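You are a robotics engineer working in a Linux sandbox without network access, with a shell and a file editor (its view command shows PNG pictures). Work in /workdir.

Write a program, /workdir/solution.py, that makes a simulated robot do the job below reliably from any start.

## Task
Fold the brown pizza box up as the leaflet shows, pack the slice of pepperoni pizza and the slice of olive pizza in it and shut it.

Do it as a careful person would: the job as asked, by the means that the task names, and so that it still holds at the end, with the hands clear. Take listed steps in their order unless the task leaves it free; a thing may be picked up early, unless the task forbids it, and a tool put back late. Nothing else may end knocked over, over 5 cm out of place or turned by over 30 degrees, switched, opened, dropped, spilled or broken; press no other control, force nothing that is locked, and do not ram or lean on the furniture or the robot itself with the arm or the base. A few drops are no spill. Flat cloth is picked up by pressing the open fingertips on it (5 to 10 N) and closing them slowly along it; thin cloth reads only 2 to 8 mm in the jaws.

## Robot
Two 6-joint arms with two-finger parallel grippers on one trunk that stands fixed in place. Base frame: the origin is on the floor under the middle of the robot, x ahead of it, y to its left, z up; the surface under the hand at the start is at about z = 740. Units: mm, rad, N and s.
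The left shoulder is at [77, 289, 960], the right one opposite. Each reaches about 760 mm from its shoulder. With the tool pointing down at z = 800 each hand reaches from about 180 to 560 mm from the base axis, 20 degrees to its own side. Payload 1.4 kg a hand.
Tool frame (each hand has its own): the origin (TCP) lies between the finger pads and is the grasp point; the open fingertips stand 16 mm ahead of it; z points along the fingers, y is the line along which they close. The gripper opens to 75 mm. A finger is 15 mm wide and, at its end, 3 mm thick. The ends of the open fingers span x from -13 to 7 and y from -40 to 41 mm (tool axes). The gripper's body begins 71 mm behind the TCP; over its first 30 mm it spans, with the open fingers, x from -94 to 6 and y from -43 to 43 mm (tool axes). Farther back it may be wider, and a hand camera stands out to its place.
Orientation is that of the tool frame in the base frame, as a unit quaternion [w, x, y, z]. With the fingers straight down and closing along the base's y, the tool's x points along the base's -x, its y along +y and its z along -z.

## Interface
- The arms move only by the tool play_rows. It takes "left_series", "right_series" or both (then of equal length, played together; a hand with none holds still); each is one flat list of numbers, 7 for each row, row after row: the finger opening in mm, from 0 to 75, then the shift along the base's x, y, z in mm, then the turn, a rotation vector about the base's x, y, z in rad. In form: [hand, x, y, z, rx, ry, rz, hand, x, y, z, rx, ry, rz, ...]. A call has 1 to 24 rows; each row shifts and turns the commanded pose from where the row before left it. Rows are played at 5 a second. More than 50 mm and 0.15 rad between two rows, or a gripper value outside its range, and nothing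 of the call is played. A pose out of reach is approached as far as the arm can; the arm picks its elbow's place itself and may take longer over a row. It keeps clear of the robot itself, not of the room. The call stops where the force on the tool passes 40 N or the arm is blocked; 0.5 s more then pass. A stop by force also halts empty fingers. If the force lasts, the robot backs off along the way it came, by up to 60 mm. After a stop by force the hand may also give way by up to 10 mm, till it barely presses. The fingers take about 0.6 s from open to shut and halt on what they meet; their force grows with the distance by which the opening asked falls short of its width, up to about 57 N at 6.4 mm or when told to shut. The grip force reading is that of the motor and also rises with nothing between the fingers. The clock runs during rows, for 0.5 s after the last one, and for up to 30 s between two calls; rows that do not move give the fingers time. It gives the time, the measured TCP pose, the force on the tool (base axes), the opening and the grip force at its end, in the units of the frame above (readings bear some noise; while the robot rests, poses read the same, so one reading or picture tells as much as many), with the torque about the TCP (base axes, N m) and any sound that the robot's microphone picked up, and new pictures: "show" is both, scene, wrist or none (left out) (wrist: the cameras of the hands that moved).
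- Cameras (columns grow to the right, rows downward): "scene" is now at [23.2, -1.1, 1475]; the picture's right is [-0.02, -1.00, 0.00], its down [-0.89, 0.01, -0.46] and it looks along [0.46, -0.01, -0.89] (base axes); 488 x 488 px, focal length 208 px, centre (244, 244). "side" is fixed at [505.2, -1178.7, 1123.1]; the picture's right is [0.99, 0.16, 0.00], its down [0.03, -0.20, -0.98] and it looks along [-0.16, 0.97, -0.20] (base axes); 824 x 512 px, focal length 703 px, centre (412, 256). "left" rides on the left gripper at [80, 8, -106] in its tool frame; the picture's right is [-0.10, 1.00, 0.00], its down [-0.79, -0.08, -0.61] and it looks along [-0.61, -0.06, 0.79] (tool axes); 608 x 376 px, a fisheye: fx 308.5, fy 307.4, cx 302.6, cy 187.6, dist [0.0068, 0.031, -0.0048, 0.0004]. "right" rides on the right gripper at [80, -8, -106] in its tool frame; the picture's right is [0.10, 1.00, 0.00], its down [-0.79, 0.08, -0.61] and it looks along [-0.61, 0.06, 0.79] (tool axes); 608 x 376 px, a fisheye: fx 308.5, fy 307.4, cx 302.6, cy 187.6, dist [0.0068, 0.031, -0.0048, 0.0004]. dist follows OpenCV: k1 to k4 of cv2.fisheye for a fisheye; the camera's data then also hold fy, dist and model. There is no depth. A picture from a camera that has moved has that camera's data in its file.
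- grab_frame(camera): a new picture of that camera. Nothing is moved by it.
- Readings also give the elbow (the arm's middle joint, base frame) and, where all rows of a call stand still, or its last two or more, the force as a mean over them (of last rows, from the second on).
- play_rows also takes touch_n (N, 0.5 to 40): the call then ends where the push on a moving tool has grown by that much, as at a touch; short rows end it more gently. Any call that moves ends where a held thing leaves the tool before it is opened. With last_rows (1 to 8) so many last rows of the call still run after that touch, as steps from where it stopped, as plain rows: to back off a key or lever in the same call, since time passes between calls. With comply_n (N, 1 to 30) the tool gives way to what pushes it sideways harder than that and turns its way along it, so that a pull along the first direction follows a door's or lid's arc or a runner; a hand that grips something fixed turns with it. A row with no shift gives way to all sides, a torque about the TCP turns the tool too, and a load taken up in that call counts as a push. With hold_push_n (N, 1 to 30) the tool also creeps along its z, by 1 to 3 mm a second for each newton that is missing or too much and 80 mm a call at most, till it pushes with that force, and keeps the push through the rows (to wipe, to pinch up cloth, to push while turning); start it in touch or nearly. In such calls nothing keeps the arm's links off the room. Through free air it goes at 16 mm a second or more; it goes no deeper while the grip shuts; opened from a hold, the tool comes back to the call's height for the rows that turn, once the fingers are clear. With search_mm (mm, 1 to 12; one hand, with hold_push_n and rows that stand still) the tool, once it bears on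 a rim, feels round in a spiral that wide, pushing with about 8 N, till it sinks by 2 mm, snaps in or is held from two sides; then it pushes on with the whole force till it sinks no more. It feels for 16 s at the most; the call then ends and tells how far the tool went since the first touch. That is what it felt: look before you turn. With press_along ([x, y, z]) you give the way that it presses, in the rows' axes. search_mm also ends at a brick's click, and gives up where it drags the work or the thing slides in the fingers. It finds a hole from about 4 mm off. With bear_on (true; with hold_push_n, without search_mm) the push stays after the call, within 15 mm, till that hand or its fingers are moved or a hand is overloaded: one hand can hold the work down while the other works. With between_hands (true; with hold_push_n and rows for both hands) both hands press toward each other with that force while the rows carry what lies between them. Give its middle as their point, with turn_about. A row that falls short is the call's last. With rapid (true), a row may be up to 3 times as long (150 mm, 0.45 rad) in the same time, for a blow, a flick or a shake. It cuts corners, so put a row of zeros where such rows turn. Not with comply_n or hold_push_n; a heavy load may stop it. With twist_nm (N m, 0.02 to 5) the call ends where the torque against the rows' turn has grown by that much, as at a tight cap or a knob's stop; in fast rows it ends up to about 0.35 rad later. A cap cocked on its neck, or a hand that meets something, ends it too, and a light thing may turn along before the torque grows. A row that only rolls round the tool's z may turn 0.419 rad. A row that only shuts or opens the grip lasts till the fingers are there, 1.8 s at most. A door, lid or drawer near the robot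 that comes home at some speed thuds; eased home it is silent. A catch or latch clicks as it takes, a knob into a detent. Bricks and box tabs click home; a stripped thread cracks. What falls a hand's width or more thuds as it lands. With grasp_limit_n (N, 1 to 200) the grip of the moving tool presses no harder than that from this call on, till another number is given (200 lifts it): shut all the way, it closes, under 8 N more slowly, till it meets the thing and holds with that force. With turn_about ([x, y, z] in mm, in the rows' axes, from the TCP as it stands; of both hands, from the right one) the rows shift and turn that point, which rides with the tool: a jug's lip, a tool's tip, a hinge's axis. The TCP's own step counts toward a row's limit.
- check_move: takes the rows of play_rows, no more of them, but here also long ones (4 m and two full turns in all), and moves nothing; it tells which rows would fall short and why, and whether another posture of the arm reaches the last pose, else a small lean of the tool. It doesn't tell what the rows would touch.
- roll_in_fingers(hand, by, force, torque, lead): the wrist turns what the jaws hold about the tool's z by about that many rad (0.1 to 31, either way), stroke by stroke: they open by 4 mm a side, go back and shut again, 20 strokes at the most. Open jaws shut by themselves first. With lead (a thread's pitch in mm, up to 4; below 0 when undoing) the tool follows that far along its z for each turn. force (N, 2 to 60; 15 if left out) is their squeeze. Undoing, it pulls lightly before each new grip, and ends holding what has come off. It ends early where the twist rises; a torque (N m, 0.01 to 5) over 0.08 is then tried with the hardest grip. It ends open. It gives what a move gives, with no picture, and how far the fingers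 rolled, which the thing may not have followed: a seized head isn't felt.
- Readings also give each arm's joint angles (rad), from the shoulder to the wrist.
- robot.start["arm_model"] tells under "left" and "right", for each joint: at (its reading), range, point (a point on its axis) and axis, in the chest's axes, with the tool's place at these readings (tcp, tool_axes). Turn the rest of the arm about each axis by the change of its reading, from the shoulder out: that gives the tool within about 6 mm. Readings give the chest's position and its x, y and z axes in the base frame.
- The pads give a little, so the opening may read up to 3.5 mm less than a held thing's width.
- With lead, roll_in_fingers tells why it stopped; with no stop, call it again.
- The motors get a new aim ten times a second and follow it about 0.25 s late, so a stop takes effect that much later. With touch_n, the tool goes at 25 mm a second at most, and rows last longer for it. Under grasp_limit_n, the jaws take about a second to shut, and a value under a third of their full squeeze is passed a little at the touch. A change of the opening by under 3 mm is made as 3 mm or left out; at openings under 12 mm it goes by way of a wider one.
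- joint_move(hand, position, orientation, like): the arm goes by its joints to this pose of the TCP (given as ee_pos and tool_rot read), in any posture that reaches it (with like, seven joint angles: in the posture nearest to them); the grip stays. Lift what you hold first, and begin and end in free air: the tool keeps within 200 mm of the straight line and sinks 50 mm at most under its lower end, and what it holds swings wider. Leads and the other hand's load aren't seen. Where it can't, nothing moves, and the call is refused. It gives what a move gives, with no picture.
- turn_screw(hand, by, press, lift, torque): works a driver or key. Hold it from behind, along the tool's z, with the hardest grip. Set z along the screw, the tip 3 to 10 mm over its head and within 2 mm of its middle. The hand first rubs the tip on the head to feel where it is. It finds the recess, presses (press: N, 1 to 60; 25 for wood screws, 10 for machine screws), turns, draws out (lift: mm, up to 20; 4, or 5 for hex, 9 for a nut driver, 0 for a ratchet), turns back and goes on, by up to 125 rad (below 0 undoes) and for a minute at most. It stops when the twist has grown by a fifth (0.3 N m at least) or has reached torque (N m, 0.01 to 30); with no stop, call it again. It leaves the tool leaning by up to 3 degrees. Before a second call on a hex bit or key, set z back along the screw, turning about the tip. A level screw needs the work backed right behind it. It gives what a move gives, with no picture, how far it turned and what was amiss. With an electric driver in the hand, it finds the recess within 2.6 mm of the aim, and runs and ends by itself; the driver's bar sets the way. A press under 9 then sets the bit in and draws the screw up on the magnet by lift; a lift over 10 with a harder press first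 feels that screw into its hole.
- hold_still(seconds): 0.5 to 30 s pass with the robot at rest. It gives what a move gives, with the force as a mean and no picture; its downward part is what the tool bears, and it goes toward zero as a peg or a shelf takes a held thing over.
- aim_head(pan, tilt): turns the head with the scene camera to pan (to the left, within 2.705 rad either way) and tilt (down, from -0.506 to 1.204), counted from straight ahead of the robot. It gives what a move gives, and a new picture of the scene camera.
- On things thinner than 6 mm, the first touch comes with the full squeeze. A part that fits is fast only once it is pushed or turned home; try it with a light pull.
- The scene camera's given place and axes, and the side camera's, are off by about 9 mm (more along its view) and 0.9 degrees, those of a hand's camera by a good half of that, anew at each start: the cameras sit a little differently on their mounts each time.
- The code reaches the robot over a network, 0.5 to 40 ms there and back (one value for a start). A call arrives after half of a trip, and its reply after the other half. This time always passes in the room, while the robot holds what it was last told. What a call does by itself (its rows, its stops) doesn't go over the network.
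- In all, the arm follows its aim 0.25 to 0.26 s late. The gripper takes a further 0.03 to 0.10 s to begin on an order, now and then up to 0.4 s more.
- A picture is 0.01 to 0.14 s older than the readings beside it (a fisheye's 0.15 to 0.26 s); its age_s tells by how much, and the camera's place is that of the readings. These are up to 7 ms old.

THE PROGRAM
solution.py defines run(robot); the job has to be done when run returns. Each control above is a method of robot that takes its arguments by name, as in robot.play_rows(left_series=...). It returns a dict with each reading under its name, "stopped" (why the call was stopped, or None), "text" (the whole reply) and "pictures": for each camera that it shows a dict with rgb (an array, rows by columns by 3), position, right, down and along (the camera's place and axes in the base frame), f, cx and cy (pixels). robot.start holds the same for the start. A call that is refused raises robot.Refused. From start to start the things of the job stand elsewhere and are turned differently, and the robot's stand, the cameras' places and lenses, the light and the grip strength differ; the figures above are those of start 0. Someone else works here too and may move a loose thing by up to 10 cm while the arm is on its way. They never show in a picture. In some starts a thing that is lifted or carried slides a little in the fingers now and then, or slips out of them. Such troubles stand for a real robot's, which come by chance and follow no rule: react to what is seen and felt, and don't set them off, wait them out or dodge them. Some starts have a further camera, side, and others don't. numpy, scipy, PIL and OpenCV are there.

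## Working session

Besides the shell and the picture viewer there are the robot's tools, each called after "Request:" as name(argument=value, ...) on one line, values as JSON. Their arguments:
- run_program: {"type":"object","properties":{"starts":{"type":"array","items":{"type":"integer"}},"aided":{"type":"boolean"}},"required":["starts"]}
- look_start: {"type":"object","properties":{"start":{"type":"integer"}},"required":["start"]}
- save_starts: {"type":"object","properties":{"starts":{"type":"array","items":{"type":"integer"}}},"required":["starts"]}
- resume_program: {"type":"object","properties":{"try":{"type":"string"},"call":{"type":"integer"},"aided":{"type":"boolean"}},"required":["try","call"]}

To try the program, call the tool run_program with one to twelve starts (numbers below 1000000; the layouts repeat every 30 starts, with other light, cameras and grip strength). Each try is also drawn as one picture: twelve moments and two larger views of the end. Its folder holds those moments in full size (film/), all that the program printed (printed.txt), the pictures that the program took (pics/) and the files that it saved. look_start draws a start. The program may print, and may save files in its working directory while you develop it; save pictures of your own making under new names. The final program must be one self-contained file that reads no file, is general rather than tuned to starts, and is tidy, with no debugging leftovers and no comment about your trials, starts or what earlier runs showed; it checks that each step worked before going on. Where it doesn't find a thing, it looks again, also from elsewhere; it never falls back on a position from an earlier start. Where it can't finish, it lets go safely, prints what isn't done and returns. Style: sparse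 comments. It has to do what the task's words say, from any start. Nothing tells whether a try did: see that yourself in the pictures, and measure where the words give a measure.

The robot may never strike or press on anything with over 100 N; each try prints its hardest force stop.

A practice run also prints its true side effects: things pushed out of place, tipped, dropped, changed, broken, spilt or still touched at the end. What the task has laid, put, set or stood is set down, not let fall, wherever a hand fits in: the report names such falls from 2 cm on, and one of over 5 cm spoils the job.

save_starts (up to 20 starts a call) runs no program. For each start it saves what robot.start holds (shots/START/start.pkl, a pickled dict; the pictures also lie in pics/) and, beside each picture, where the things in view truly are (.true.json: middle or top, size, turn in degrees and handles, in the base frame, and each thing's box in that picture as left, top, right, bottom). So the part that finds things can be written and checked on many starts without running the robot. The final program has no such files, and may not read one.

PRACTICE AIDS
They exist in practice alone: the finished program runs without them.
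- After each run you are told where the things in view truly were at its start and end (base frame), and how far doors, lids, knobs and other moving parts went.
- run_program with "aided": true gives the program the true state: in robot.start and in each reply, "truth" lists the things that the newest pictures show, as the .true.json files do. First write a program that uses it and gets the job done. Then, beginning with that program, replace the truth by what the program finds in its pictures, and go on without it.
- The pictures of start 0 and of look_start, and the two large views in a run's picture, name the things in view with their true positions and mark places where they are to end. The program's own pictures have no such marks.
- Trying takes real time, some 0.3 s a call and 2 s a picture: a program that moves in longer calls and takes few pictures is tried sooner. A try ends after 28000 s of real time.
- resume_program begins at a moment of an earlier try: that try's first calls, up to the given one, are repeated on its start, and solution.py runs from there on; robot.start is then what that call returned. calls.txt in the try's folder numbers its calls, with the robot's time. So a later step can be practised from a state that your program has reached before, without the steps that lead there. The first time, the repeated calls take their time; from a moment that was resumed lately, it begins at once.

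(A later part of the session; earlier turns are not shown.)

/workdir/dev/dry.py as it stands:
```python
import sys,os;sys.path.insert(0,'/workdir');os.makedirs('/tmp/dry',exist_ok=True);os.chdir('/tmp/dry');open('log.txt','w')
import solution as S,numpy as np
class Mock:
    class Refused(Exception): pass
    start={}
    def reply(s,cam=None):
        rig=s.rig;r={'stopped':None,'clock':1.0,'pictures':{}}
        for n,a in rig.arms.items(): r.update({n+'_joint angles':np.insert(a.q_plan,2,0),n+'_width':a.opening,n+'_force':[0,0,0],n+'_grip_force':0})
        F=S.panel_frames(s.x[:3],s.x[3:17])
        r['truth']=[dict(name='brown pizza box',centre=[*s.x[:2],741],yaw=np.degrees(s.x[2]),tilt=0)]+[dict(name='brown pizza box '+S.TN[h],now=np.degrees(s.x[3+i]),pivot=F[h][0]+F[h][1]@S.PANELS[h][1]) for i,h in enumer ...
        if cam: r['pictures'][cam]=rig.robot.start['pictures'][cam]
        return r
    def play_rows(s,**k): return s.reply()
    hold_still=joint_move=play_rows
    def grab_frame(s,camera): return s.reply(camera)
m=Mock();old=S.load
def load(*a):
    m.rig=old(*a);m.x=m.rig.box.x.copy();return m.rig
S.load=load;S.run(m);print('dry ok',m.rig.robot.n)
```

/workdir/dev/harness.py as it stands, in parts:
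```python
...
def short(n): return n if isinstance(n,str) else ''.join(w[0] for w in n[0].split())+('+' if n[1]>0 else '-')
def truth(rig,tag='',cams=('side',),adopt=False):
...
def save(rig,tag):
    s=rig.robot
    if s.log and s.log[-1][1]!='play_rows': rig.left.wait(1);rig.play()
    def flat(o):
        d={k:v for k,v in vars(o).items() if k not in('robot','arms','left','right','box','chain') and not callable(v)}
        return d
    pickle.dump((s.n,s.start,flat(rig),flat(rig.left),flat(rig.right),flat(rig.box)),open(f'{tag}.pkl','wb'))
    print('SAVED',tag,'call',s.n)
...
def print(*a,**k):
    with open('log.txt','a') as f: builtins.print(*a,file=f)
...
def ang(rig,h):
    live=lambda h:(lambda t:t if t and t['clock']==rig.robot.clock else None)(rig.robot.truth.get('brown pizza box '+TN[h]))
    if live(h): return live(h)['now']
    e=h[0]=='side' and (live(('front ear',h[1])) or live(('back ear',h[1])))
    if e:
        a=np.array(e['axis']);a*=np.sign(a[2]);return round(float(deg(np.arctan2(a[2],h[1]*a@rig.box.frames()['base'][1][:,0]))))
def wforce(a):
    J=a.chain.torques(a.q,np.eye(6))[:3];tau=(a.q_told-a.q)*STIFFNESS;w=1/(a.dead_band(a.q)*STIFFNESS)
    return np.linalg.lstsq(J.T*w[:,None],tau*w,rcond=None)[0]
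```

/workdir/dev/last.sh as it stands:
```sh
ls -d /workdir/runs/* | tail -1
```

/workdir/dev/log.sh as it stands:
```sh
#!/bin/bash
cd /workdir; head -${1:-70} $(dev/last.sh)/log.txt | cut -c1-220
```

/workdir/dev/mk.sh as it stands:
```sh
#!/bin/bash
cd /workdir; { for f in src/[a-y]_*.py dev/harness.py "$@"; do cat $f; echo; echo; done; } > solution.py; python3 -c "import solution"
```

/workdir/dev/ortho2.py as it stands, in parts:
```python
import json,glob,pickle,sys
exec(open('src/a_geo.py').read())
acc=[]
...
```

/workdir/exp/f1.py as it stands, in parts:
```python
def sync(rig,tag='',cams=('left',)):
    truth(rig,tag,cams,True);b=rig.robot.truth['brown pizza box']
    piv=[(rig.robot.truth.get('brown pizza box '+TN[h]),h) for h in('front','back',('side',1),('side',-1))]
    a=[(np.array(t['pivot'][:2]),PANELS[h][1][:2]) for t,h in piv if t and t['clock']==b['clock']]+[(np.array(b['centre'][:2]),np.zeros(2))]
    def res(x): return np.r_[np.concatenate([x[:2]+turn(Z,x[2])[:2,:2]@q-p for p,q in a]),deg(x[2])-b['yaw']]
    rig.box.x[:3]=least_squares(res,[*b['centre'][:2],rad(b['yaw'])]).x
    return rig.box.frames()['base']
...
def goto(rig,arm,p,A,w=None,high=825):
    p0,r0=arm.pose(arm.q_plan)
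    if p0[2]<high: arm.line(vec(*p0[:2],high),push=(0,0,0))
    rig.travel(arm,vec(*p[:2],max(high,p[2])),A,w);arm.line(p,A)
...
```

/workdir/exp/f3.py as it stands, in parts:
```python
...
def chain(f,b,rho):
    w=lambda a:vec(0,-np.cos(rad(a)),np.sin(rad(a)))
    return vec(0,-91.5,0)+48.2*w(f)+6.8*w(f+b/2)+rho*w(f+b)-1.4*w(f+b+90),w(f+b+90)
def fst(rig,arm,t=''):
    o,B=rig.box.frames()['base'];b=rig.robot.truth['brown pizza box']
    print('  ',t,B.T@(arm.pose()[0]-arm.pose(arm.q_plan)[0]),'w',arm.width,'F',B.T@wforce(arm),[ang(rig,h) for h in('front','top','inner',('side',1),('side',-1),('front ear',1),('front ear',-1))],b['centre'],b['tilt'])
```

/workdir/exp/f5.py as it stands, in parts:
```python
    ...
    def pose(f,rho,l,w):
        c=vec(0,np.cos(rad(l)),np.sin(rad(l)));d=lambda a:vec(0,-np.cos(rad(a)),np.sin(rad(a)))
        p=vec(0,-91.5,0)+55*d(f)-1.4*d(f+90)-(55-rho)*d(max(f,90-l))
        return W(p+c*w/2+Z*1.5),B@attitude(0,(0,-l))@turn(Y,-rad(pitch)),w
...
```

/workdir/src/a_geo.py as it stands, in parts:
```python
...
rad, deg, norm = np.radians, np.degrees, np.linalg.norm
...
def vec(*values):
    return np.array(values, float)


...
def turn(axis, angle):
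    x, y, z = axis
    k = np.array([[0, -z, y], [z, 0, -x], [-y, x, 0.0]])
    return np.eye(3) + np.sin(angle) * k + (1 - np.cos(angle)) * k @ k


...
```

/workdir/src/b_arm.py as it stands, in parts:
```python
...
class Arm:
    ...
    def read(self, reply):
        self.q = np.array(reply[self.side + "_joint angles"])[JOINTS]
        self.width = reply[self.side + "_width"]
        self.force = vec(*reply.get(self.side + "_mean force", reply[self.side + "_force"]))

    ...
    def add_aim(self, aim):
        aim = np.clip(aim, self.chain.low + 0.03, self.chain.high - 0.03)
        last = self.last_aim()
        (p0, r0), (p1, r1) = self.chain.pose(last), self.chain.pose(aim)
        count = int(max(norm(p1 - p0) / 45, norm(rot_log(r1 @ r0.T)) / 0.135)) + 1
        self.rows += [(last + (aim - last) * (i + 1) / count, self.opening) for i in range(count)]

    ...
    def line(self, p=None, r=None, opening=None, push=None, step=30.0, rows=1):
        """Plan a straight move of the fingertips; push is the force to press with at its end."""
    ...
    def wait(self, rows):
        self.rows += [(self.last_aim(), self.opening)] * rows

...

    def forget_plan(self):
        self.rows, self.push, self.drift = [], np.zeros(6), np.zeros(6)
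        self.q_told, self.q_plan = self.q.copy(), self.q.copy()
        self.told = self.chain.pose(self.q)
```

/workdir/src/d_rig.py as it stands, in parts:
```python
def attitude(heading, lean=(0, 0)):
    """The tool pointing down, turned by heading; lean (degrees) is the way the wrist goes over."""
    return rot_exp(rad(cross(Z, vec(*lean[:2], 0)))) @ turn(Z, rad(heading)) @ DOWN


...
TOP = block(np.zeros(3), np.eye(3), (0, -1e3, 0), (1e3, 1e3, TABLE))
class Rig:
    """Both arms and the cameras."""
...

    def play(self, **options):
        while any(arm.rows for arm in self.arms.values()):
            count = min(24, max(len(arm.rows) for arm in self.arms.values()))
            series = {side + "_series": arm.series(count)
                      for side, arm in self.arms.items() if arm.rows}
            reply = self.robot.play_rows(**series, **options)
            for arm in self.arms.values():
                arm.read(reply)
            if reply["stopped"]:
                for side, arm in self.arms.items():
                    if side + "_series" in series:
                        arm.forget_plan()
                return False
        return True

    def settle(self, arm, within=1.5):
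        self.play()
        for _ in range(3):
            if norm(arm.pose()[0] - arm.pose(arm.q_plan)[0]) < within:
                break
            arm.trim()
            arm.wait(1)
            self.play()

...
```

```bash
cd /workdir && dev/log.sh
```

```text
T 353 608s : box [404.0, 174.0, 741.0] -7.0 t0 front=20 top=2 inner=83 s+? fe+=78 be+=86 s-? fe-=80 be-=88
   (58, 0, array([ 1.1, 88.7, 58. ])) [ 0.9 -0.8  0.1] w 74.6 F [ 0.8  0.5 -1.5] [20.3, 1.5, 82.8, 78, 76, 77.8, 79.9] [397.0, 176.0, 742.0] 0
   (52, 0, array([ 1.4, 89.4, 52.9])) [ 1.1 -0.1  1. ] w 74.6 F [ 0.6  0.1 -0.9] [20.3, 1.5, 82.8, 78, 76, 77.8, 79.9] [397.0, 176.0, 742.0] 0
   (50, 4, array([-1.1, 88.8, 49.6])) [-1.3 -0.7 -0.3] w 74.4 F [ 0.6  0.6 -2.1] [20.3, 1.5, 82.8, 78, 76, 77.8, 79.9] [397.0, 176.0, 741.0] 0
   (48, 5, array([-1. , 88.8, 48.9])) [-1.2 -0.7  1. ] w 67.7 F [ 0.8  0.8 -2.6] [20.3, 1.5, 82.8, 81, 77, 77.8, 79.9] [397.0, 176.0, 741.0] 0
   (46, 6, array([-0.4, 88.8, 47.5])) [-1.  -0.7  1.6] w 60.7 F [ 1.  1. -3.] [20.3, 1.5, 82.8, 83, 77, 77.8, 79.9] [397.0, 176.0, 741.0] 0
   (44, 8, array([-1.1, 88.8, 45.8])) [-1.7 -0.7  1.9] w 55.4 F [ 1.1  1.2 -3.5] [20.3, 1.5, 82.8, 85, 78, 77.8, 79.9] [397.0, 176.0, 741.0] 0
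   (44, 20, array([-0.3, 91. , 42.7])) [-1.4  1.7 -0. ] w 54.5 F [ 0.6  1.2 -6.1] [17.5, 1.5, 82.8, 89, 83, 77.6, 79.9] [397.0, 176.0, 741.0] 0
T 365 621s : box [397.0, 176.0, 741.0] -6.0 t0 front=18 top=2 inner=83 s+? fe+=78 be+=79 s-? fe-=80 be-=85
SAVED clamp call 366
T 367 622s : box [397.0, 176.0, 741.0] -6.0 t0 front=17 top=2 inner=83 s+? fe+=78 be+=78 s-? fe-=80 be-=85
   50 3.1 [3.8 1.8 5.1] w 66.2 F [-1.   1.9  2.3] [23.7, 1.4, 82.7, 88, 84.3, 79.2, 79.9] [397.0, 177.0, 755.0] 9
   90 4.0 [1.3 7.7 7.6] w 66.0 F [-0.3  3.1 -0.9] [40.4, -0.0, 82.6, 88, 85.7, 84.2, 81.4] [397.0, 179.0, 767.0] 16
   close 4.0 [-2.1 16.9 10.3] w 42.5 F [-1.2 -2.5  5.5] [30.9, -1.0, 82.5, 87, 77.3, 80.6, 81.0] [398.0, 181.0, 773.0] 20
T 374 632s : box [398.0, 181.0, 773.0] -6.0 t20 front=31 top=-1 inner=82 back=20 flap? s+? fe+=81 be+=75 s-=77 fe-=81 be-=82
SAVED up call 375
   90 4.0 [-2.  14.2 12.4] w 42.5 F [ 0.4  1.8 -0.7] [30.0, 0.3, 83.6, 87, 77.3, 80.7, 81.0] [398.0, 181.0, 771.0] 19
   105 4.2 [-1.7  9.6  6.5] w 42.7 F [ 0.5  3.6 -5. ] [32.6, 1.4, 86.5, 88, 77.3, 82.7, 80.9] [398.0, 179.0, 766.0] 15
   120 4.5 [-1.   8.9  2.4] w 42.5 F [-0.2  2.6 -3.6] [42.2, 1.5, 86.4, 89, 77.3, 85.2, 80.8] [398.0, 178.0, 762.0] 13
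T 379 636s : box [398.0, 178.0, 762.0] -6.0 t13 front=42 top=2 inner=86 back=13 flap? s+? fe+=85 be+=74 s-=77 fe-=81 be-=82
   135 4.8 [-1.  12.   3.3] w 42.5 F [-0.5  1.8 -1.8] [50.4, 1.4, 84.4, 89, 77.3, 86.4, 80.8] [398.0, 178.0, 761.0] 12
   150 5.0 [-1.4 15.7  4.6] w 42.5 F [-0.6  1.4 -0. ] [57.8, 0.9, 83.3, 89, 77.3, 87.1, 80.8] [398.0, 178.0, 761.0] 12
   165 5.2 [-0.8 21.5  4.7] w 42.5 F [-0.6  1.3  1. ] [67.1, -0.7, 81.5, 89.2, 76.5, 88.0, 82.7] [398.0, 178.0, 760.0] 11
   180 5.5 [-0.9 21.9  5.4] w 42.5 F [-0.5  1.7  1.2] [69.0, -0.7, 81.5, 89.1, 76.3, 88.1, 83.3] [398.0, 178.0, 760.0] 12
T 384 641s : box [398.0, 178.0, 760.0] -6.0 t12 front=69 top=-1 inner=82 back=12 flap? s+=89 fe+=88 be+=73 s-=76 fe-=83 be-?
   end [-0.9 21.9  5.4] w 42.5 F [-0.5  1.7  1.2] [69.0, -0.7, 81.5, 89.1, 76.3, 88.1, 83.3] [398.0, 178.0, 760.0] 12
SAVED sq call 385
```

```bash
cd /workdir
cat > exp/e26.py <<'E'
def run(robot):
    rig=load(robot,'037_start22/up',Rig);L,R=rig.left,rig.right
    o,B=sync(rig,'',('right',));W=lambda p:o+B@p;S={'F':1.5,'D':0}
    L.line(r=B@attitude(0,(-22,14)));rig.play()
    d=lambda a:vec(0,-np.cos(rad(a)),np.sin(rad(a)))
    def put(f,D,n=3,rho=36,l=32):
        for i in range(n):
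            b=ang(rig,'top')+ang(rig,'inner');c=vec(0,np.cos(rad(l)),np.sin(rad(l)))
            if b>125: return
            pB=vec(0,-91.5,0)+55*d(f)+rho*d(f+b)-1.4*d(f+b+90);w=((pB-vec(0,-91.5,0))@d(f+90)+1.4)/(c@d(f+90))
            p=W(pB-c*w/2+Z*1.5)
            R.line(p,B@attitude(0,(0,-l))@turn(Y,-rad(15)),w,push=np.r_[B@vec(0,S['F'],-D),B@vec(-D*w/2*c[1],0,0)],rows=2)
            R.wait(1);rig.play(grasp_limit_n=40);e=B.T@(p-R.pose()[0]);S['F']+=np.clip(.15*e[1],-1.5,1.5)
            if abs(e[1])<1.5: break
        fst(rig,R,f"{f} {D} {S['F']:.1f}")
    put(85,0)
    for f,D in((85,5),(85,10),(85,15),(85,20),(78,20),(88,20),(78,20),(88,20),(78,20),(88,20),(88,20)): put(f,D)
    truth(rig,'',('left','right'));save(rig,'sq')
E
dev/mk.sh exp/f[1-5].py exp/e26.py && python3 dev/dry.py
```

```text
dry ok 367
```

Request:
resume_program(try="037_start22", call=350, aided=true)

```text
start 22: the program ran to its end; ended at 643 s after 30 calls; force stops 0; side effects: pizza box is still touched; pizza box front is still touched; pizza box inner is still touched; picture: runs/041_start22/film.png
truly, at the start (base frame, mm): brown pizza box middle [331.0, 124.0, 741.0], turned 3.0 degrees; slice of pepperoni pizza middle [505.0, -343.0, 761.0], turned -105.0 degrees; brown pizza box inside top [330.0, 125.0, 743.0], turned 3.0 degrees; slice of olive pizza middle [513.0, -236.0, 761.0], turned 77.0 degrees; brown pizza box front wall middle [336.0, 8.0, 741.0], turned to -0.0 degrees (shut 90.0, open 0.0); brown pizza box left side middle [220.0, 119.0, 741.0], turned to 0.0 degrees (shut 90.0, open 0.0); brown pizza box wall top middle [337.0, -19.0, 741.0], turned to -0.0 degrees (shut 90.0, open 0.0); brown pizza box left front ear middle [225.0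, 1.0, 741.0], turned to -0.0 degrees (shut 90.0, open 0.0); brown pizza box right side middle [441.0, 129.0, 741.0], turned to 0.0 degrees (shut 90.0, open 0.0); wooden serving board middle [509.0, -290.0, 746.0], turned -5.0 degrees; brown pizza box inner wall middle [338.0, -46.0, 741.0], turned to 0.0 degrees (shut 90.0, open 0.0); brown pizza box back wall middle [325.0, 239.0, 741.0], turned to -0.0 degrees (shut 90.0, open 0.0); brown pizza box right front ear middle [446.0, 11.0, 741.0], turned to -0.0 degrees (shut 90.0, open 0.0); brown pizza box left back ear middle [215.0, 234.0, 741.0], turned to 0.0 degrees (shut 90.0, open 0.0); brown pizza box right back ear middle [436.0, 244.0, 741.0], turned to 0.0 degrees (shut 90.0, open 0.0); brown pizza box lid middle [320.0, 350.0, 741.0], turned to 0.0 degrees (shut 90.0, open 0.0)
truly, at the end (base frame, mm): brown pizza box middle [399.0, 148.0, 741.0], turned -7.0 degrees; slice of pepperoni pizza middle [505.0, -343.0, 761.0], turned -105.0 degrees; brown pizza box inside top [399.0, 150.0, 743.0], turned -7.0 degrees; slice of olive pizza middle [513.0, -236.0, 761.0], turned 77.0 degrees; brown pizza box front wall middle [387.0, 57.0, 766.0], turned to 89.5 degrees (shut 90.0, open 0.0); brown pizza box inner wall middle [390.0, 76.0, 778.0], turned to 115.5 degrees (shut 90.0, open 0.0); brown pizza box wall top middle [388.0, 59.0, 793.0], turned to 22.8 degrees (shut 90.0, open 0.0); brown pizza box left front ear middle [329.0, 68.0, 768.0], turned to 89.5 degrees (shut 90.0, open 0.0); brown pizza box left back ear middle [348.0, 244.0, 768.0], turned to 88.3 degrees (shut 90.0, open 0.0); brown pizza box right front ear middle [447.0, 53.0, 768.0], turned to 89.5 degrees (shut 90.0, open 0.0);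 brown pizza box back wall middle [413.0, 263.0, 741.0], turned to 0.0 degrees (shut 90.0, open 0.0); brown pizza box left side middle [311.0, 159.0, 766.0], turned to 84.5 degrees (shut 90.0, open 0.0); brown pizza box right back ear middle [471.0, 230.0, 768.0], turned to 86.5 degrees (shut 90.0, open 0.0); brown pizza box right side middle [487.0, 138.0, 766.0], turned to 84.4 degrees (shut 90.0, open 0.0); brown pizza box lid middle [427.0, 373.0, 741.0], turned to -0.0 degrees (shut 90.0, open 0.0); brown pizza box left lid wing middle [327.0, 389.0, 742.0], turned to 0.0 degrees (shut 90.0, open 0.0)
truly, parts that move: brown pizza box front wall turns from 90 (shut) to 0 (open) degrees: -0 at the start, -0 to 91.2 on the way, 89.5 at the end; brown pizza box left side turns from 90 (shut) to 0 (open) degrees: 0 at the start, 0 to 87.2 on the way, 84.5 at the end; brown pizza box wall top turns from 90 (shut) to 0 (open) degrees: -0 at the start, -0 to 22.8 on the way, 22.8 at the end; brown pizza box left front ear turns from 90 (shut) to 0 (open) degrees: -0 at the start, -0 to 113.4 on the way, 89.5 at the end; brown pizza box right side turns from 90 (shut) to 0 (open) degrees: 0 at the start, 0 to 84.4 on the way, 84.4 at the end; brown pizza box inner wall turns from 90 (shut) to 0 (open) degrees: 0 at the start, 0 to 115.5 on the way, 115.5 at the end; brown pizza box back wall turns from 90 (shut) to 0 (open) degrees: -0 at the start, -0 to -0 on the way, 0 at the end; brown pizza box right front ear turns from 90 (shut) to 0 (open) degrees: -0 at the start, -0 to 93.7 on the way, 89.5 at the end
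```

```bash
cd /workdir && dev/log.sh
```

```text
T 351 613s : box [399.0, 149.0, 741.0] -7.0 t0 front=87 inner=74 flap? s+=78 fe+=89 be+=86 w+? s-=73 fe-=94 be-=88
   85 0 1.4 [0.4 0.7 1.8] w 39.8 F [-0.7 -1.1  4.8] [83.3, 0.4, 75.2, 78.4, 72.7, 87.9, 89.1] [399.0, 148.0, 741.0] 0
   85 5 2.2 [-1.  -1.8 -0.1] w 39.6 F [ 0.   2.7 -5.9] [82.2, 0.4, 77.0, 78.4, 73.0, 87.6, 87.9] [399.0, 148.0, 741.0] 0
   85 10 3.6 [-0.5 -3.2 -1.2] w 39.4 F [ -0.    4.7 -12.3] [82.1, 0.4, 77.4, 78.4, 73.1, 87.6, 87.9] [399.0, 148.0, 741.0] 0
   85 15 5.1 [-0.7 -2.8 -1.7] w 39.1 F [  0.2   6.4 -18.1] [83.2, 0.4, 77.4, 78.4, 73.1, 87.9, 89.5] [399.0, 149.0, 741.0] 0
   85 20 7.0 [-2.2 -3.4 -3.1] w 38.9 F [  0.1   7.4 -22.6] [83.6, 0.4, 77.3, 78.4, 73.1, 88.0, 90.0] [399.0, 149.0, 741.0] 0
   78 20 5.6 [ -2.1   6.5 -13.5] w 41.0 F [ -0.9   1.7 -17. ] [90.4, 1.6, 90.2, 78.4, 78.1, 90.1, 109.9] [399.0, 149.0, 741.0] 0
   88 20 6.3 [-3.2 -1.2 -8.6] w 44.6 F [  0.5   6.3 -22.8] [91.2, 10.0, 86.4, 79.3, 81.4, 93.1, 113.4] [399.0, 149.0, 741.0] 0
   78 20 4.4 [ -2.8   3.9 -13.3] w 40.8 F [ -1.7  -1.8 -14.2] [89.6, 3.0, 97.9, 80.0, 83.4, 91.3, 110.2] [399.0, 149.0, 741.0] 0
   88 20 5.4 [ -4.6  -2.2 -13.7] w 37.9 F [ -1.1  -0.6 -14.5] [89.6, 18.5, 114.7, 83.8, 83.8, 89.6, 89.6] [399.0, 149.0, 741.0] 0
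T 379 642s : box [399.0, 149.0, 741.0] -7.0 t0 front=90 top=19 inner=115 flap? s+=84 fe+=90 be+=86 w+? s-=84 fe-=90 be-=88
SAVED sq call 380
```

```bash
cd /workdir
cat > exp/e27.py <<'E'
def run(robot):
    rig=load(robot,'041_start22/sq',Rig);L,R=rig.left,rig.right
    o,B=sync(rig,'',('right',));W=lambda p:o+B@p;S={'F':4,'D':0}
    def put(z,l,w,sq=0,tag='',M=0,lim=30):
        c=vec(0,np.cos(rad(l)),np.sin(rad(l)));p=W(vec(0,-93,z+1.5)+c*w/2)
        R.line(p,B@attitude(0,(0,-l))@turn(Y,-rad(15)),w-sq,push=np.r_[B@vec(0,S['F'],-S['D']),B@vec(-S['D']*w/2-M,0,0)],rows=3)
        R.wait(2);rig.play(grasp_limit_n=lim);fst(rig,R,f"{tag} g{rig.robot.last['right_grip_force']}")
    for b in(140,150,160,170,180):
        l=np.interp(b,[130,175],[25,0]);r=np.interp(b,[130,170],[35,30]);y,z=4.2+r*np.sin(rad(b))-1.4*np.cos(rad(b)),54+r*np.cos(rad(b))+1.4*np.sin(rad(b))
        S['D']=np.interp(b,[130,170],[12,2]);put(z-y*np.tan(rad(l)),l,max(y/np.cos(rad(l)),8.4),sq=4,tag=b)
    put(24,0,8.4,8.4,'hard',lim=200);truth(rig,'',('left','right'));save(rig,'sq')
    put(22,-8,8.4,8.4,'roll',M=300,lim=200)
    put(22,0,8.4,8.4,'back',lim=200)
    S['F']=0;put(24,0,8.4,-10,'open');truth(rig,'',('left','right'))
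E
dev/mk.sh exp/f[1-5].py exp/e27.py && python3 dev/dry.py
```

```text
dry ok 395
```

Request:
resume_program(try="041_start22", call=380, aided=true)

```text
start 22: the program crashed; ended at 647 s after 3 calls; force stops 0; side effects: pizza box is still touched; pizza box front is still touched; pizza box inner is still touched; picture: runs/042_start22/film.png
truly, at the start (base frame, mm): brown pizza box middle [331.0, 124.0, 741.0], turned 3.0 degrees; slice of pepperoni pizza middle [505.0, -343.0, 761.0], turned -105.0 degrees; brown pizza box inside top [330.0, 125.0, 743.0], turned 3.0 degrees; slice of olive pizza middle [513.0, -236.0, 761.0], turned 77.0 degrees; brown pizza box front wall middle [336.0, 8.0, 741.0], turned to -0.0 degrees (shut 90.0, open 0.0); brown pizza box left side middle [220.0, 119.0, 741.0], turned to 0.0 degrees (shut 90.0, open 0.0); brown pizza box wall top middle [337.0, -19.0, 741.0], turned to -0.0 degrees (shut 90.0, open 0.0); brown pizza box left front ear middle [225.0, 1.0, 741.0], turned to -0.0 degrees (shut 90.0, open 0.0); brown pizza box right side middle [441.0, 129.0, 741.0], turned to 0.0 degrees (shut 90.0, open 0.0); wooden serving board middle [509.0, -290.0, 746.0], turned -5.0 degrees; brown pizza box inner wall middle [338.0, -46.0, 741.0], turned to 0.0 degrees (shut 90.0, open 0.0); brown pizza box back wall middle [325.0, 239.0, 741.0], turned to -0.0 degrees (shut 90.0, open 0.0); brown pizza box right front ear middle [446.0, 11.0, 741.0], turned to -0.0 degrees (shut 90.0, open 0.0); brown pizza box left back ear middle [215.0, 234.0, 741.0], turned to 0.0 degrees (shut 90.0, open 0.0); brown pizza box right back ear middle [436.0, 244.0, 741.0], turned to 0.0 degrees (shut 90.0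, open 0.0); brown pizza box lid middle [320.0, 350.0, 741.0], turned to 0.0 degrees (shut 90.0, open 0.0)
truly, at the end (base frame, mm): brown pizza box middle [399.0, 148.0, 741.0], turned -7.0 degrees; slice of pepperoni pizza middle [505.0, -343.0, 761.0], turned -105.0 degrees; brown pizza box inside top [399.0, 150.0, 743.0], turned -7.0 degrees; slice of olive pizza middle [513.0, -236.0, 761.0], turned 77.0 degrees; brown pizza box front wall middle [387.0, 58.0, 766.0], turned to 90.4 degrees (shut 90.0, open 0.0); brown pizza box inner wall middle [389.0, 68.0, 771.0], turned to 122.9 degrees (shut 90.0, open 0.0); brown pizza box wall top middle [388.0, 60.0, 792.0], turned to 42.8 degrees (shut 90.0, open 0.0); brown pizza box left front ear middle [330.0, 68.0, 767.0], turned to 89.8 degrees (shut 90.0, open 0.0); brown pizza box left back ear middle [349.0, 244.0, 767.0], turned to 88.3 degrees (shut 90.0, open 0.0); brown pizza box right front ear middle [446.0, 54.0, 767.0], turned to 89.8 degrees (shut 90.0, open 0.0); brown pizza box back wall middle [413.0, 263.0, 742.0], turned to 0.0 degrees (shut 90.0, open 0.0); brown pizza box left side middle [312.0, 159.0, 766.0], turned to 87.2 degrees (shut 90.0, open 0.0); brown pizza box right back ear middle [470.0, 230.0, 767.0], turned to 86.5 degrees (shut 90.0, open 0.0); brown pizza box right side middle [486.0, 138.0, 766.0], turned to 87.2 degrees (shut 90.0, open 0.0); brown pizza box lid middle [427.0, 373.0, 742.0], turned to -0.0 degrees (shut 90.0, open 0.0); brown pizza box left lid wing middle [327.0, 389.0, 742.0], turned to 0.0 degrees (shut 90.0, open 0.0)
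truly, parts that move: brown pizza box front wall turns from 90 (shut) to 0 (open) degrees: -0 at the start, -0 to 91.2 on the way, 90.4 at the end; brown pizza box left side turns from 90 (shut) to 0 (open) degrees: 0 at the start, 0 to 87.2 on the way, 87.2 at the end; brown pizza box wall top turns from 90 (shut) to 0 (open) degrees: -0 at the start, -0 to 42.8 on the way, 42.8 at the end; brown pizza box left front ear turns from 90 (shut) to 0 (open) degrees: -0 at the start, -0 to 113.4 on the way, 89.8 at the end; brown pizza box right side turns from 90 (shut) to 0 (open) degrees: 0 at the start, 0 to 87.2 on the way, 87.2 at the end; brown pizza box inner wall turns from 90 (shut) to 0 (open) degrees: 0 at the start, 0 to 122.9 on the way, 122.9 at the end; brown pizza box back wall turns from 90 (shut) to 0 (open) degrees: -0 at the start, -0 to -0 on the way, 0 at the end; brown pizza box right front ear turns from 90 (shut) to 0 (open) degrees: -0 at the start, -0 to 93.7 on the way, 89.8 at the end
Traceback (most recent call last):
  File "solution.py", line 1036, in run
    S['D']=np.interp(b,[130,170],[12,2]);put(z-y*np.tan(rad(l)),l,max(y/np.cos(rad(l)),8.4),sq=4,tag=b)
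                                         ~~~^^^^^^^^^^^^^^^^^^^^^^^^^^^^^^^^^^^^^^^^^^^^^^^^^^^^^^^^^^^
  File "solution.py", line 1033, in put
    R.wait(2);rig.play(grasp_limit_n=lim);fst(rig,R,f"{tag} g{rig.robot.last['right_grip_force']}")
              ~~~~~~~~^^^^^^^^^^^^^^^^^^^
  File "solution.py", line 678, in play
    reply = self.robot.play_rows(**series, **options)
  File "solution.py", line 721, in g
    if s.strict and (r.get('stopped') or any('out of reach' in k for k in r)): raise RuntimeError('abort')
                                                                               ^^^^^^^^^^^^^^^^^^^^^^^^^^^
RuntimeError: abort
```

```bash
cd /workdir && dev/log.sh
```

```text
T 381 643s : box [399.0, 148.0, 741.0] -7.0 t0 front=90 top=23 inner=116 flap? s+=84 fe+=90 be+=86 w+? s-=84 fe-=90 be-=88
   140 g11.4 [ -1.9  -0.1 -10.7] w 26.2 F [-0.7  1.7 -8.8] [89.5, 35.1, 117.2, 85.9, 85.9, 89.5, 89.5] [399.0, 148.0, 741.0] 0
  [383 stopped] stopped in row 5 (right hand): the held thing left the tool; the commanded pose is now the meas of [5] [384.2, 199.8, 756.2] [383.7, 62.9, 769.4]
```

```bash
cd /workdir && tail -3 runs/042_start22/calls.txt | cut -c1-400; grep -rh "out of reach" runs/*/log.txt | cut -c1-330 | head -4
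```

```text
381 643.0 s grab_frame
382 644.6 s play_rows
383 647.3 s play_rows
  [43] left hand out of reach, approached as far as the arm can row 2 (row 2: the arm would meet the other arm; short by 4.0 mm and 0.0 rad)
  [47] left hand out of reach, approached as far as the arm can row 2 (row 2: the arm would meet the other arm; short by 3.0 mm and 0.0 rad)
  [48] left hand out of reach, approached as far as the arm can row 1 (row 1: the arm would meet the other arm; short by 3.0 mm and 0.0 rad)
  [55] left hand out of reach, approached as far as the arm can row 3 (row 3: joint 4 at its end (1 is at the shoulder); short by 13.0 mm and 0.0 rad)
```

```bash
cd /workdir && python3 - <<'E'
s=open('src/d_rig.py').read()
old=s[s.index("    def play(self"):s.index("    def settle(")]
new='''    def play(self, **options):
        """Play the planned rows; False if they were cut short."""
        while any(arm.rows for arm in self.arms.values()):
            moving = {arm: list(arm.rows) for arm in self.arms.values() if arm.rows}
            count = min(24, max(len(rows) for rows in moving.values()))
            series = {arm.side + "_series": arm.series(count) for arm in moving}
            reply = self.robot.play_rows(**series, **options)
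            for arm in self.arms.values():
                arm.read(reply)
            slip = re.search(r"row (\\d+).*held thing left", reply["stopped"] or "")
            if slip:
                for arm, rows in moving.items():
                    arm.resume(rows[int(slip[1]) - 1:] or rows[-1:])
            elif reply["stopped"]:
                for arm in moving:
                    arm.forget_plan()
                return False
        return True

'''
open('src/d_rig.py','w').write(s.replace(old,new))
s=open('src/b_arm.py').read()
s=s.replace('''    def forget_plan(self):''','''    def resume(self, rows):
        """Go on with these rows from where a stop has left the arm."""
        self.rows, self.q_told, self.told = [], self.q.copy(), self.chain.pose(self.q)
        self.add_aim(rows[0][0])
        self.rows = [(aim, rows[0][1]) for aim, _ in self.rows] + rows[1:]

    def forget_plan(self):''')
open('src/b_arm.py','w').write(s)
s=open('src/a_geo.py').read();open('src/a_geo.py','w').write('import re\n\n'+s)
s=open('dev/harness.py').read()
s=s.replace("if s.strict and (r.get('stopped') or","if s.strict and ('held thing' not in (r.get('stopped') or 'held thing') or")
open('dev/harness.py','w').write(s)
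s=open('exp/e27.py').read()
s=s.replace("S['D']=np.interp(b,[130,170],[12,2])","S['D']=np.interp(b,[130,160],[6,0])").replace("""g{rig.robot.last['right_grip_force']}""","""g{rig.robot.last['right_grip_force']} L{wforce(L)[2]:.0f}""")
open('exp/e27.py','w').write(s)
E
dev/mk.sh exp/f[1-5].py exp/e27.py && python3 dev/dry.py
```

```text
dry ok 395
```

Request:
resume_program(try="041_start22", call=380, aided=true)

```text
start 22: the program ran to its end; ended at 658 s after 15 calls; force stops 0; side effects: pizza box is still touched; pizza box front is still touched; pizza box inner is still touched; picture: runs/043_start22/film.png
truly, at the start (base frame, mm): brown pizza box middle [331.0, 124.0, 741.0], turned 3.0 degrees; slice of pepperoni pizza middle [505.0, -343.0, 761.0], turned -105.0 degrees; brown pizza box inside top [330.0, 125.0, 743.0], turned 3.0 degrees; slice of olive pizza middle [513.0, -236.0, 761.0], turned 77.0 degrees; brown pizza box front wall middle [336.0, 8.0, 741.0], turned to -0.0 degrees (shut 90.0, open 0.0); brown pizza box left side middle [220.0, 119.0, 741.0], turned to 0.0 degrees (shut 90.0, open 0.0); brown pizza box wall top middle [337.0, -19.0, 741.0], turned to -0.0 degrees (shut 90.0, open 0.0); brown pizza box left front ear middle [225.0, 1.0, 741.0], turned to -0.0 degrees (shut 90.0, open 0.0); brown pizza box right side middle [441.0, 129.0, 741.0], turned to 0.0 degrees (shut 90.0, open 0.0); wooden serving board middle [509.0, -290.0, 746.0], turned -5.0 degrees; brown pizza box inner wall middle [338.0, -46.0, 741.0], turned to 0.0 degrees (shut 90.0, open 0.0); brown pizza box back wall middle [325.0, 239.0, 741.0], turned to -0.0 degrees (shut 90.0, open 0.0); brown pizza box right front ear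 middle [446.0, 11.0, 741.0], turned to -0.0 degrees (shut 90.0, open 0.0); brown pizza box left back ear middle [215.0, 234.0, 741.0], turned to 0.0 degrees (shut 90.0, open 0.0); brown pizza box right back ear middle [436.0, 244.0, 741.0], turned to 0.0 degrees (shut 90.0, open 0.0); brown pizza box lid middle [320.0, 350.0, 741.0], turned to 0.0 degrees (shut 90.0, open 0.0)
truly, at the end (base frame, mm): brown pizza box middle [400.0, 149.0, 741.0], turned -7.0 degrees; slice of pepperoni pizza middle [505.0, -343.0, 761.0], turned -105.0 degrees; brown pizza box inside top [400.0, 151.0, 743.0], turned -7.0 degrees; slice of olive pizza middle [513.0, -236.0, 761.0], turned 77.0 degrees; brown pizza box inner wall middle [391.0, 70.0, 772.0], turned to 118.2 degrees (shut 90.0, open 0.0); brown pizza box wall top middle [390.0, 60.0, 792.0], turned to 43.8 degrees (shut 90.0, open 0.0); brown pizza box front wall middle [389.0, 58.0, 766.0], turned to 89.8 degrees (shut 90.0, open 0.0); brown pizza box left front ear middle [332.0, 68.0, 767.0], turned to 89.6 degrees (shut 90.0, open 0.0); brown pizza box left back ear middle [350.0, 245.0, 767.0], turned to 88.3 degrees (shut 90.0, open 0.0); brown pizza box back wall middle [413.0, 264.0, 742.0], turned to 0.0 degrees (shut 90.0, open 0.0); brown pizza box left side middle [313.0, 159.0, 766.0], turned to 87.3 degrees (shut 90.0, open 0.0); brown pizza box right back ear middle [470.0, 232.0, 767.0], turned to 86.4 degrees (shut 90.0, open 0.0); brown pizza box right side middle [487.0, 139.0, 766.0], turned to 87.4 degrees (shut 90.0, open 0.0); brown pizza box lid middle [426.0, 374.0, 742.0], turned to -0.0 degrees (shut 90.0, open 0.0); brown pizza box left lid wing middle [326.0, 389.0, 742.0], turned to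 0.0 degrees (shut 90.0, open 0.0); brown pizza box right lid wing middle [526.0, 366.0, 742.0], turned to 0.0 degrees (shut 90.0, open 0.0)
truly, parts that move: brown pizza box front wall turns from 90 (shut) to 0 (open) degrees: -0 at the start, -0 to 90.6 on the way, 89.8 at the end; brown pizza box left side turns from 90 (shut) to 0 (open) degrees: 0 at the start, 0 to 87.9 on the way, 87.3 at the end; brown pizza box wall top turns from 90 (shut) to 0 (open) degrees: -0 at the start, -0 to 60.1 on the way, 43.8 at the end; brown pizza box left front ear turns from 90 (shut) to 0 (open) degrees: -0 at the start, -0 to 90 on the way, 89.6 at the end; brown pizza box right side turns from 90 (shut) to 0 (open) degrees: 0 at the start, 0 to 87.9 on the way, 87.4 at the end; brown pizza box inner wall turns from 90 (shut) to 0 (open) degrees: 0 at the start, 0 to 123 on the way, 118.2 at the end; brown pizza box back wall turns from 90 (shut) to 0 (open) degrees: -0 at the start, -0 to 2.9 on the way, 0 at the end; brown pizza box right front ear turns from 90 (shut) to 0 (open) degrees: -0 at the start, -0 to 90 on the way, 89.9 at the end
```

```bash
cd /workdir && dev/log.sh
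```

```text
T 381 643s : box [399.0, 148.0, 741.0] -7.0 t0 front=90 top=23 inner=116 flap? s+=84 fe+=90 be+=86 w+? s-=84 fe-=90 be-=88
   140 g10.9 L-25 [-1.8  1.2 -9.9] w 25.9 F [-1.1  0.9 -1.2] [89.5, 35.5, 117.4, 86.1, 86.1, 89.5, 89.5] [399.0, 148.0, 741.0] 0
   150 g6.4 L-25 [-1.9  2.1 -9.6] w 19.2 F [-0.6  1.9 -1.4] [90.4, 39.9, 123.0, 87.0, 87.0, 89.9, 89.9] [399.0, 148.0, 741.0] 0
   160 g11.1 L-25 [-1.7  3.  -9.2] w 13.9 F [-0.9  1.4  4. ] [90.5, 48.1, 122.8, 87.3, 87.3, 89.9, 89.9] [399.0, 148.0, 741.0] 0
   170 g17.7 L-25 [-1.2  3.4 -9.9] w 9.8 F [-1.   1.7  5.1] [90.6, 55.9, 121.9, 87.6, 87.6, 90.0, 90.0] [399.0, 148.0, 741.0] 0
   180 g27.3 L-25 [-1.   3.8 -9.8] w 8.6 F [-1.   1.8  5.7] [90.5, 58.9, 120.5, 87.7, 87.7, 90.0, 90.0] [399.0, 148.0, 741.0] 0
   hard g51.1 L-25 [-1.3  4.3 -9.8] w 8.4 F [-0.9  1.8  5.2] [90.5, 59.1, 120.3, 87.8, 87.8, 89.9, 89.9] [399.0, 148.0, 741.0] 0
T 389 652s : box [399.0, 148.0, 741.0] -7.0 t0 front=90 top=59 inner=120 flap? s+=88 fe+=90 be+=86 s-=88 fe-=90 be-=88
SAVED sq call 390
   roll g51.3 L-26 [1.7 5.2 2.8] w 8.9 F [-0.1  1.6  4. ] [90.5, 60.1, 119.4, 87.9, 87.9, None, 90.0] [400.0, 149.0, 746.0] 3
   back g51.1 L-24 [-0.4  5.8 -6.4] w 8.4 F [0.1 3.3 1.7] [90.5, 58.5, 120.8, 87.9, 87.9, None, 89.9] [400.0, 149.0, 741.0] 0
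   open g1.0 L-24 [ 2.3  5.8 -0.3] w 18.2 F [-0.8 -1.8  5. ] [89.8, 43.8, 118.3, 87.4, 87.3, None, 89.6] [400.0, 149.0, 741.0] 0
T 395 658s : box [400.0, 149.0, 741.0] -7.0 t0 front=90 top=44 inner=118 flap? s+=87 fe+? be+=86 s-=87 fe-=90 be-=88
```

```bash
cd /workdir
cat > exp/e28.py <<'E'
def run(robot):
    rig=load(robot,'043_start22/sq',Rig);L,R=rig.left,rig.right
    o,B=sync(rig,'',('right',));W=lambda *p:o+B@vec(*p)
    R.line(opening=15,push=B@vec(0,2,0),rows=3);R.line(W(-60,-86,24),B@attitude(0)@turn(Y,-rad(35)),step=12);rig.play();fst(rig,R,'slid')
    R.line(W(-60,-88,24),opening=0,push=B@vec(0,1,-3),rows=3);R.wait(4);rig.play(grasp_limit_n=22);fst(rig,R,'grip')
    L.line(push=(0,0,0),rows=2);L.line(W(40,10,75),B@attitude(0,(0,15)));rig.play();o,B=sync(rig,'',('left','right'))
    L.line(W(50,-86,66),B@attitude(0,(3,3)));rig.settle(L,.8);truth(rig,'',('left',));save(rig,'over')
    L.line(W(50,-86,53),step=4);rig.play()
    for N in(5,10,15,20,24,27,30):
        L.line(push=(0,0,-N),rows=2);L.wait(2);rig.play();fst(rig,L,(N,R.width,L.force[2]))
    truth(rig,'',('left','right'));save(rig,'pressed')
    L.line(push=(0,0,0),rows=3);L.line(W(50,-86,70));rig.play();fst(rig,L,'off')
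    R.line(opening=25,push=(0,0,0),rows=4);R.wait(2);rig.play();fst(rig,R,'open')
E
dev/mk.sh exp/f[1-5].py exp/e28.py && python3 dev/dry.py
```

```text
dry ok 412
```

Request:
resume_program(try="043_start22", call=390, aided=true)

```text
start 22: the program ran to its end; ended at 679 s after 25 calls; force stops 0; side effects: pizza box front is still touched; pizza box inner is still touched; picture: runs/044_start22/film.png
truly, at the start (base frame, mm): brown pizza box middle [331.0, 124.0, 741.0], turned 3.0 degrees; slice of pepperoni pizza middle [505.0, -343.0, 761.0], turned -105.0 degrees; brown pizza box inside top [330.0, 125.0, 743.0], turned 3.0 degrees; slice of olive pizza middle [513.0, -236.0, 761.0], turned 77.0 degrees; brown pizza box front wall middle [336.0, 8.0, 741.0], turned to -0.0 degrees (shut 90.0, open 0.0); brown pizza box left side middle [220.0, 119.0, 741.0], turned to 0.0 degrees (shut 90.0, open 0.0); brown pizza box wall top middle [337.0, -19.0, 741.0], turned to -0.0 degrees (shut 90.0, open 0.0); brown pizza box left front ear middle [225.0, 1.0, 741.0], turned to -0.0 degrees (shut 90.0, open 0.0); brown pizza box right side middle [441.0, 129.0, 741.0], turned to 0.0 degrees (shut 90.0, open 0.0); wooden serving board middle [509.0, -290.0, 746.0], turned -5.0 degrees; brown pizza box inner wall middle [338.0, -46.0, 741.0], turned to 0.0 degrees (shut 90.0, open 0.0); brown pizza box back wall middle [325.0, 239.0, 741.0], turned to -0.0 degrees (shut 90.0, open 0.0); brown pizza box right front ear middle [446.0, 11.0, 741.0], turned to -0.0 degrees (shut 90.0, open 0.0); brown pizza box left back ear middle [215.0, 234.0, 741.0], turned to 0.0 degrees (shut 90.0, open 0.0); brown pizza box right back ear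 middle [436.0, 244.0, 741.0], turned to 0.0 degrees (shut 90.0, open 0.0); brown pizza box lid middle [320.0, 350.0, 741.0], turned to 0.0 degrees (shut 90.0, open 0.0)
truly, at the end (base frame, mm): brown pizza box middle [383.0, 148.0, 742.0], turned -9.0 degrees; slice of pepperoni pizza middle [505.0, -343.0, 761.0], turned -105.0 degrees; slice of olive pizza middle [513.0, -236.0, 761.0], turned 77.0 degrees; brown pizza box left front ear middle [312.0, 69.0, 767.0], turned to 89.5 degrees (shut 90.0, open 0.0); brown pizza box inner wall middle [371.0, 72.0, 774.0], turned to 109.3 degrees (shut 90.0, open 0.0); brown pizza box wall top middle [369.0, 58.0, 792.0], turned to 42.6 degrees (shut 90.0, open 0.0); brown pizza box front wall middle [369.0, 56.0, 766.0], turned to 88.4 degrees (shut 90.0, open 0.0); brown pizza box left side middle [296.0, 161.0, 766.0], turned to 87.5 degrees (shut 90.0, open 0.0); brown pizza box right side middle [469.0, 135.0, 766.0], turned to 87.5 degrees (shut 90.0, open 0.0); brown pizza box left back ear middle [336.0, 245.0, 767.0], turned to 88.3 degrees (shut 90.0, open 0.0); brown pizza box right back ear middle [456.0, 227.0, 767.0], turned to 86.4 degrees (shut 90.0, open 0.0); brown pizza box back wall middle [400.0, 262.0, 741.0], turned to -0.0 degrees (shut 90.0, open 0.0); pizza box leaflet middle [707.0, 201.0, 873.0], turned -73.0 degrees; brown pizza box lid middle [416.0, 371.0, 741.0], turned to 0.0 degrees (shut 90.0, open 0.0); brown pizza box left lid wing middle [317.0, 390.0, 742.0], turned to 0.0 degrees (shut 90.0, open 0.0); brown pizza box right lid wing middle [517.0, 359.0, 742.0], turned to 0.0 degrees (shut 90.0, open 0.0)
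truly, parts that move: brown pizza box front wall turns from 90 (shut) to 0 (open) degrees: -0 at the start, -0 to 90.6 on the way, 88.4 at the end; brown pizza box left side turns from 90 (shut) to 0 (open) degrees: 0 at the start, 0 to 88 on the way, 87.5 at the end; brown pizza box wall top turns from 90 (shut) to 0 (open) degrees: -0 at the start, -0 to 60.1 on the way, 42.6 at the end; brown pizza box left front ear turns from 90 (shut) to 0 (open) degrees: -0 at the start, -0 to 90 on the way, 89.5 at the end; brown pizza box right side turns from 90 (shut) to 0 (open) degrees: 0 at the start, 0 to 88 on the way, 87.5 at the end; brown pizza box inner wall turns from 90 (shut) to 0 (open) degrees: 0 at the start, 0 to 123 on the way, 109.3 at the end; brown pizza box back wall turns from 90 (shut) to 0 (open) degrees: -0 at the start, -1.1 to 0.1 on the way, -0 at the end; brown pizza box right front ear turns from 90 (shut) to 0 (open) degrees: -0 at the start, -0 to 90 on the way, 90 at the end
```

```bash
cd /workdir && dev/log.sh
```

```text
T 391 653s : box [399.0, 148.0, 741.0] -7.0 t0 front=90 top=59 inner=120 flap? s+=88 fe+=90 be+=86 w+? s-=88 fe-=90 be-=88
   slid [22.5  2.1  8.3] w 14.9 F [-5.2  1.8  4.8] [90.4, 44.2, 121.9, 87.4, 87.4, 89.9, 89.9] [394.0, 147.0, 741.0] 0
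   grip [20.4  0.7  6.6] w 8.9 F [-3.2  1.3 -2.3] [90.6, 55.0, 122.4, 87.6, 87.6, 90.0, 90.0] [394.0, 147.0, 741.0] 0
T 396 660s : box [388.0, 151.0, 743.0] -9.0 t1 front=91 top=57 inner=122 back=-1 flap? s+=88 fe+=90 be+=86 s-=88 fe-=90 be-=88 w-?
T 401 664s : box [388.0, 152.0, 743.0] -9.0 t1 front=91 top=58 inner=121 back=-1 flap? s+=88 fe+=90 be+=86 w+? s-=88 fe-=90 be-=88
SAVED over call 402
   (5, 8.4, np.float64(8.27)) [-1.1 -0.1  0.9] w 0.0 F [ -0.2   0.6 -10.1] [90.6, 58.2, 120.9, 87.9, 87.9, None, 90.0] [387.0, 152.0, 743.0] 1
   (10, 8.4, np.float64(13.42)) [-1.5 -0.3  0.2] w 0.0 F [ -0.2   0.6 -15. ] [90.6, 58.5, 120.7, 87.9, 87.9, None, 90.0] [387.0, 152.0, 743.0] 1
   (15, 8.4, np.float64(18.76)) [-1.6 -0.3 -0.3] w 0.0 F [ -0.2   0.6 -19.7] [90.5, 58.9, 120.4, 87.9, 87.9, None, 90.0] [387.0, 152.0, 743.0] 1
   (20, 8.4, np.float64(24.98)) [-1.8  0.2 -1.2] w 0.0 F [ -0.3   0.6 -24.4] [90.5, 59.4, 120.0, 88.0, 88.0, None, 90.0] [387.0, 152.0, 743.0] 1
   (24, 8.4, np.float64(28.22)) [-2.1  0.3 -1.7] w 0.0 F [ -0.3   0.6 -28.1] [90.5, 59.7, 119.8, 88.0, 88.0, None, 90.0] [386.0, 152.0, 743.0] 1
   (27, 8.4, np.float64(30.6)) [-3.7  0.9 -3.1] w 0.0 F [ -0.3   0.7 -30.3] [90.5, 59.9, 119.5, 88.0, 88.0, None, 90.0] [386.0, 152.0, 743.0] 1
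   (30, 8.4, np.float64(32.12)) [-6.2  0.9 -7.2] w 0.0 F [ -0.3   1.  -32. ] [90.5, 60.0, 119.4, 88.0, 88.0, None, 90.0] [386.0, 152.0, 743.0] 1
T 412 675s : box [386.0, 152.0, 743.0] -8.0 t1 front=90 top=60 inner=119 back=-1 flap? s+=88 fe+? be+=86 w+? s-=88 fe-=90 be-=88
SAVED pressed call 413
   off [ 3.8 -1.4 -1.2] w 0.0 F [0.5 1.3 3.5] [90.5, 60.1, 119.4, 88.0, 88.0, None, 90.0] [386.0, 152.0, 742.0] 1
   open [8.9 6.  5.2] w 25.2 F [-1.3 -0.6  0.9] [88.4, 42.6, 109.3, 87.5, 87.5, None, 89.5] [383.0, 148.0, 742.0] 0
```

```bash
cd /workdir
cat > exp/f6.py <<'E'
def pinch_side(rig,L,s,y=45,N=8):
    o,B=sync(rig,'',(L.side,));A=B@attitude(-90,(0,15));p=o+B@vec(86.5*s,y,8)
    goto(rig,L,p+Z*60+B[:,0]*6*s,A,45,815);rig.settle(L,2);L.line(p+B[:,0]*2*s,step=10);rig.settle(L)
    L.line(p,opening=0,rows=5);L.wait(3);rig.play(grasp_limit_n=8);L.line(p-Z*4,push=(0,0,-N),rows=3);L.wait(2);rig.play(grasp_limit_n=30);fst(rig,L,'pinch')
def unpinch(rig,L):
    L.line(push=(0,0,0),rows=2);L.line(opening=35,rows=3);p,A=L.pose(L.q_plan);L.line(p+Z*65,step=15);rig.play()
def tipat(f,t,i,rho):
    d=lambda a:vec(0,-np.cos(rad(a)),np.sin(rad(a)))
    return vec(0,-91.5,0)+48.2*d(f)+6.8*d(f+t)+rho*d(f+t+i)-1.4*d(f+t+i+90),d(f+t+i+90)
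def front_up(rig,L,R,x=0,pitch=15):
    p0,A0=L.pose(L.q_plan);L.line(p0+Z*24,push=(0,0,.5),step=6);rig.settle(L);o,B=sync(rig,'lifted',('left','right'));W=lambda p:o+B@(p+X*x)
    print(rig.robot.truth['brown pizza box inner wall'])
    A=lambda l:B@attitude(0,(0,-l))@turn(Y,-rad(pitch))
    goto(rig,R,W(vec(0,-215,40)),A(36),0);R.line(W(vec(0,-204,8)),step=8);rig.settle(R,1);R.line(W(vec(0,-200,5)),step=5);rig.settle(R,1);fst(rig,R);truth(rig,'',('right',))
    R.line(W(vec(0,-188,6)),step=4,push=B@vec(0,1,0));R.wait(1);rig.play();fst(rig,R,'under')
    L.line(p0,push=B@vec(0,-1,-20),rows=8);R.line(W(vec(0,-186,14)),push=B@vec(0,2.5,2),rows=8);rig.play();fst(rig,R,'down');o,B=sync(rig,'',('right',))
    for f in range(10,91,5):
        p,n=tipat(f,8,7,44.5);a=max(f+15,63);p=p-11*vec(0,-np.cos(rad(a)),np.sin(rad(a)))
        R.line(W(p-Y*2.5),A(np.interp(f,[10,60],[36,30])),push=B@(n*2.3+Y*np.interp(f,[10,50],[2,0])))
        if f%20==10: R.wait(1);rig.play();fst(rig,R,f)
    truth(rig,'up',('left','right'));save(rig,'up')
    for t in(15,25,35,45,55):
        p,n=tipat(90.5,t,12,32);L.line(push=B@vec(0,-3,-20));R.line(W(p-Y*2.5),push=B@n*np.interp(t,[15,55],[5,4.5]),rows=2);R.wait(1);rig.play();fst(rig,R,t)
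        if ang(rig,'top')+ang(rig,'inner')>55: break
    truth(rig,'bent',('left','right'));save(rig,'bent')
E
cat > exp/e29.py <<'E'
def run(robot):
    rig=load(robot,'031_start22/ears',Rig);L,R=rig.left,rig.right
    pinch_side(rig,L,1);unpinch(rig,L);pinch_side(rig,L,-1);save(rig,'pinch')
    front_up(rig,L,R,-20)
E
dev/mk.sh exp/f[1-6].py exp/e29.py && python3 dev/dry.py
```

```text
dry ok 282
```

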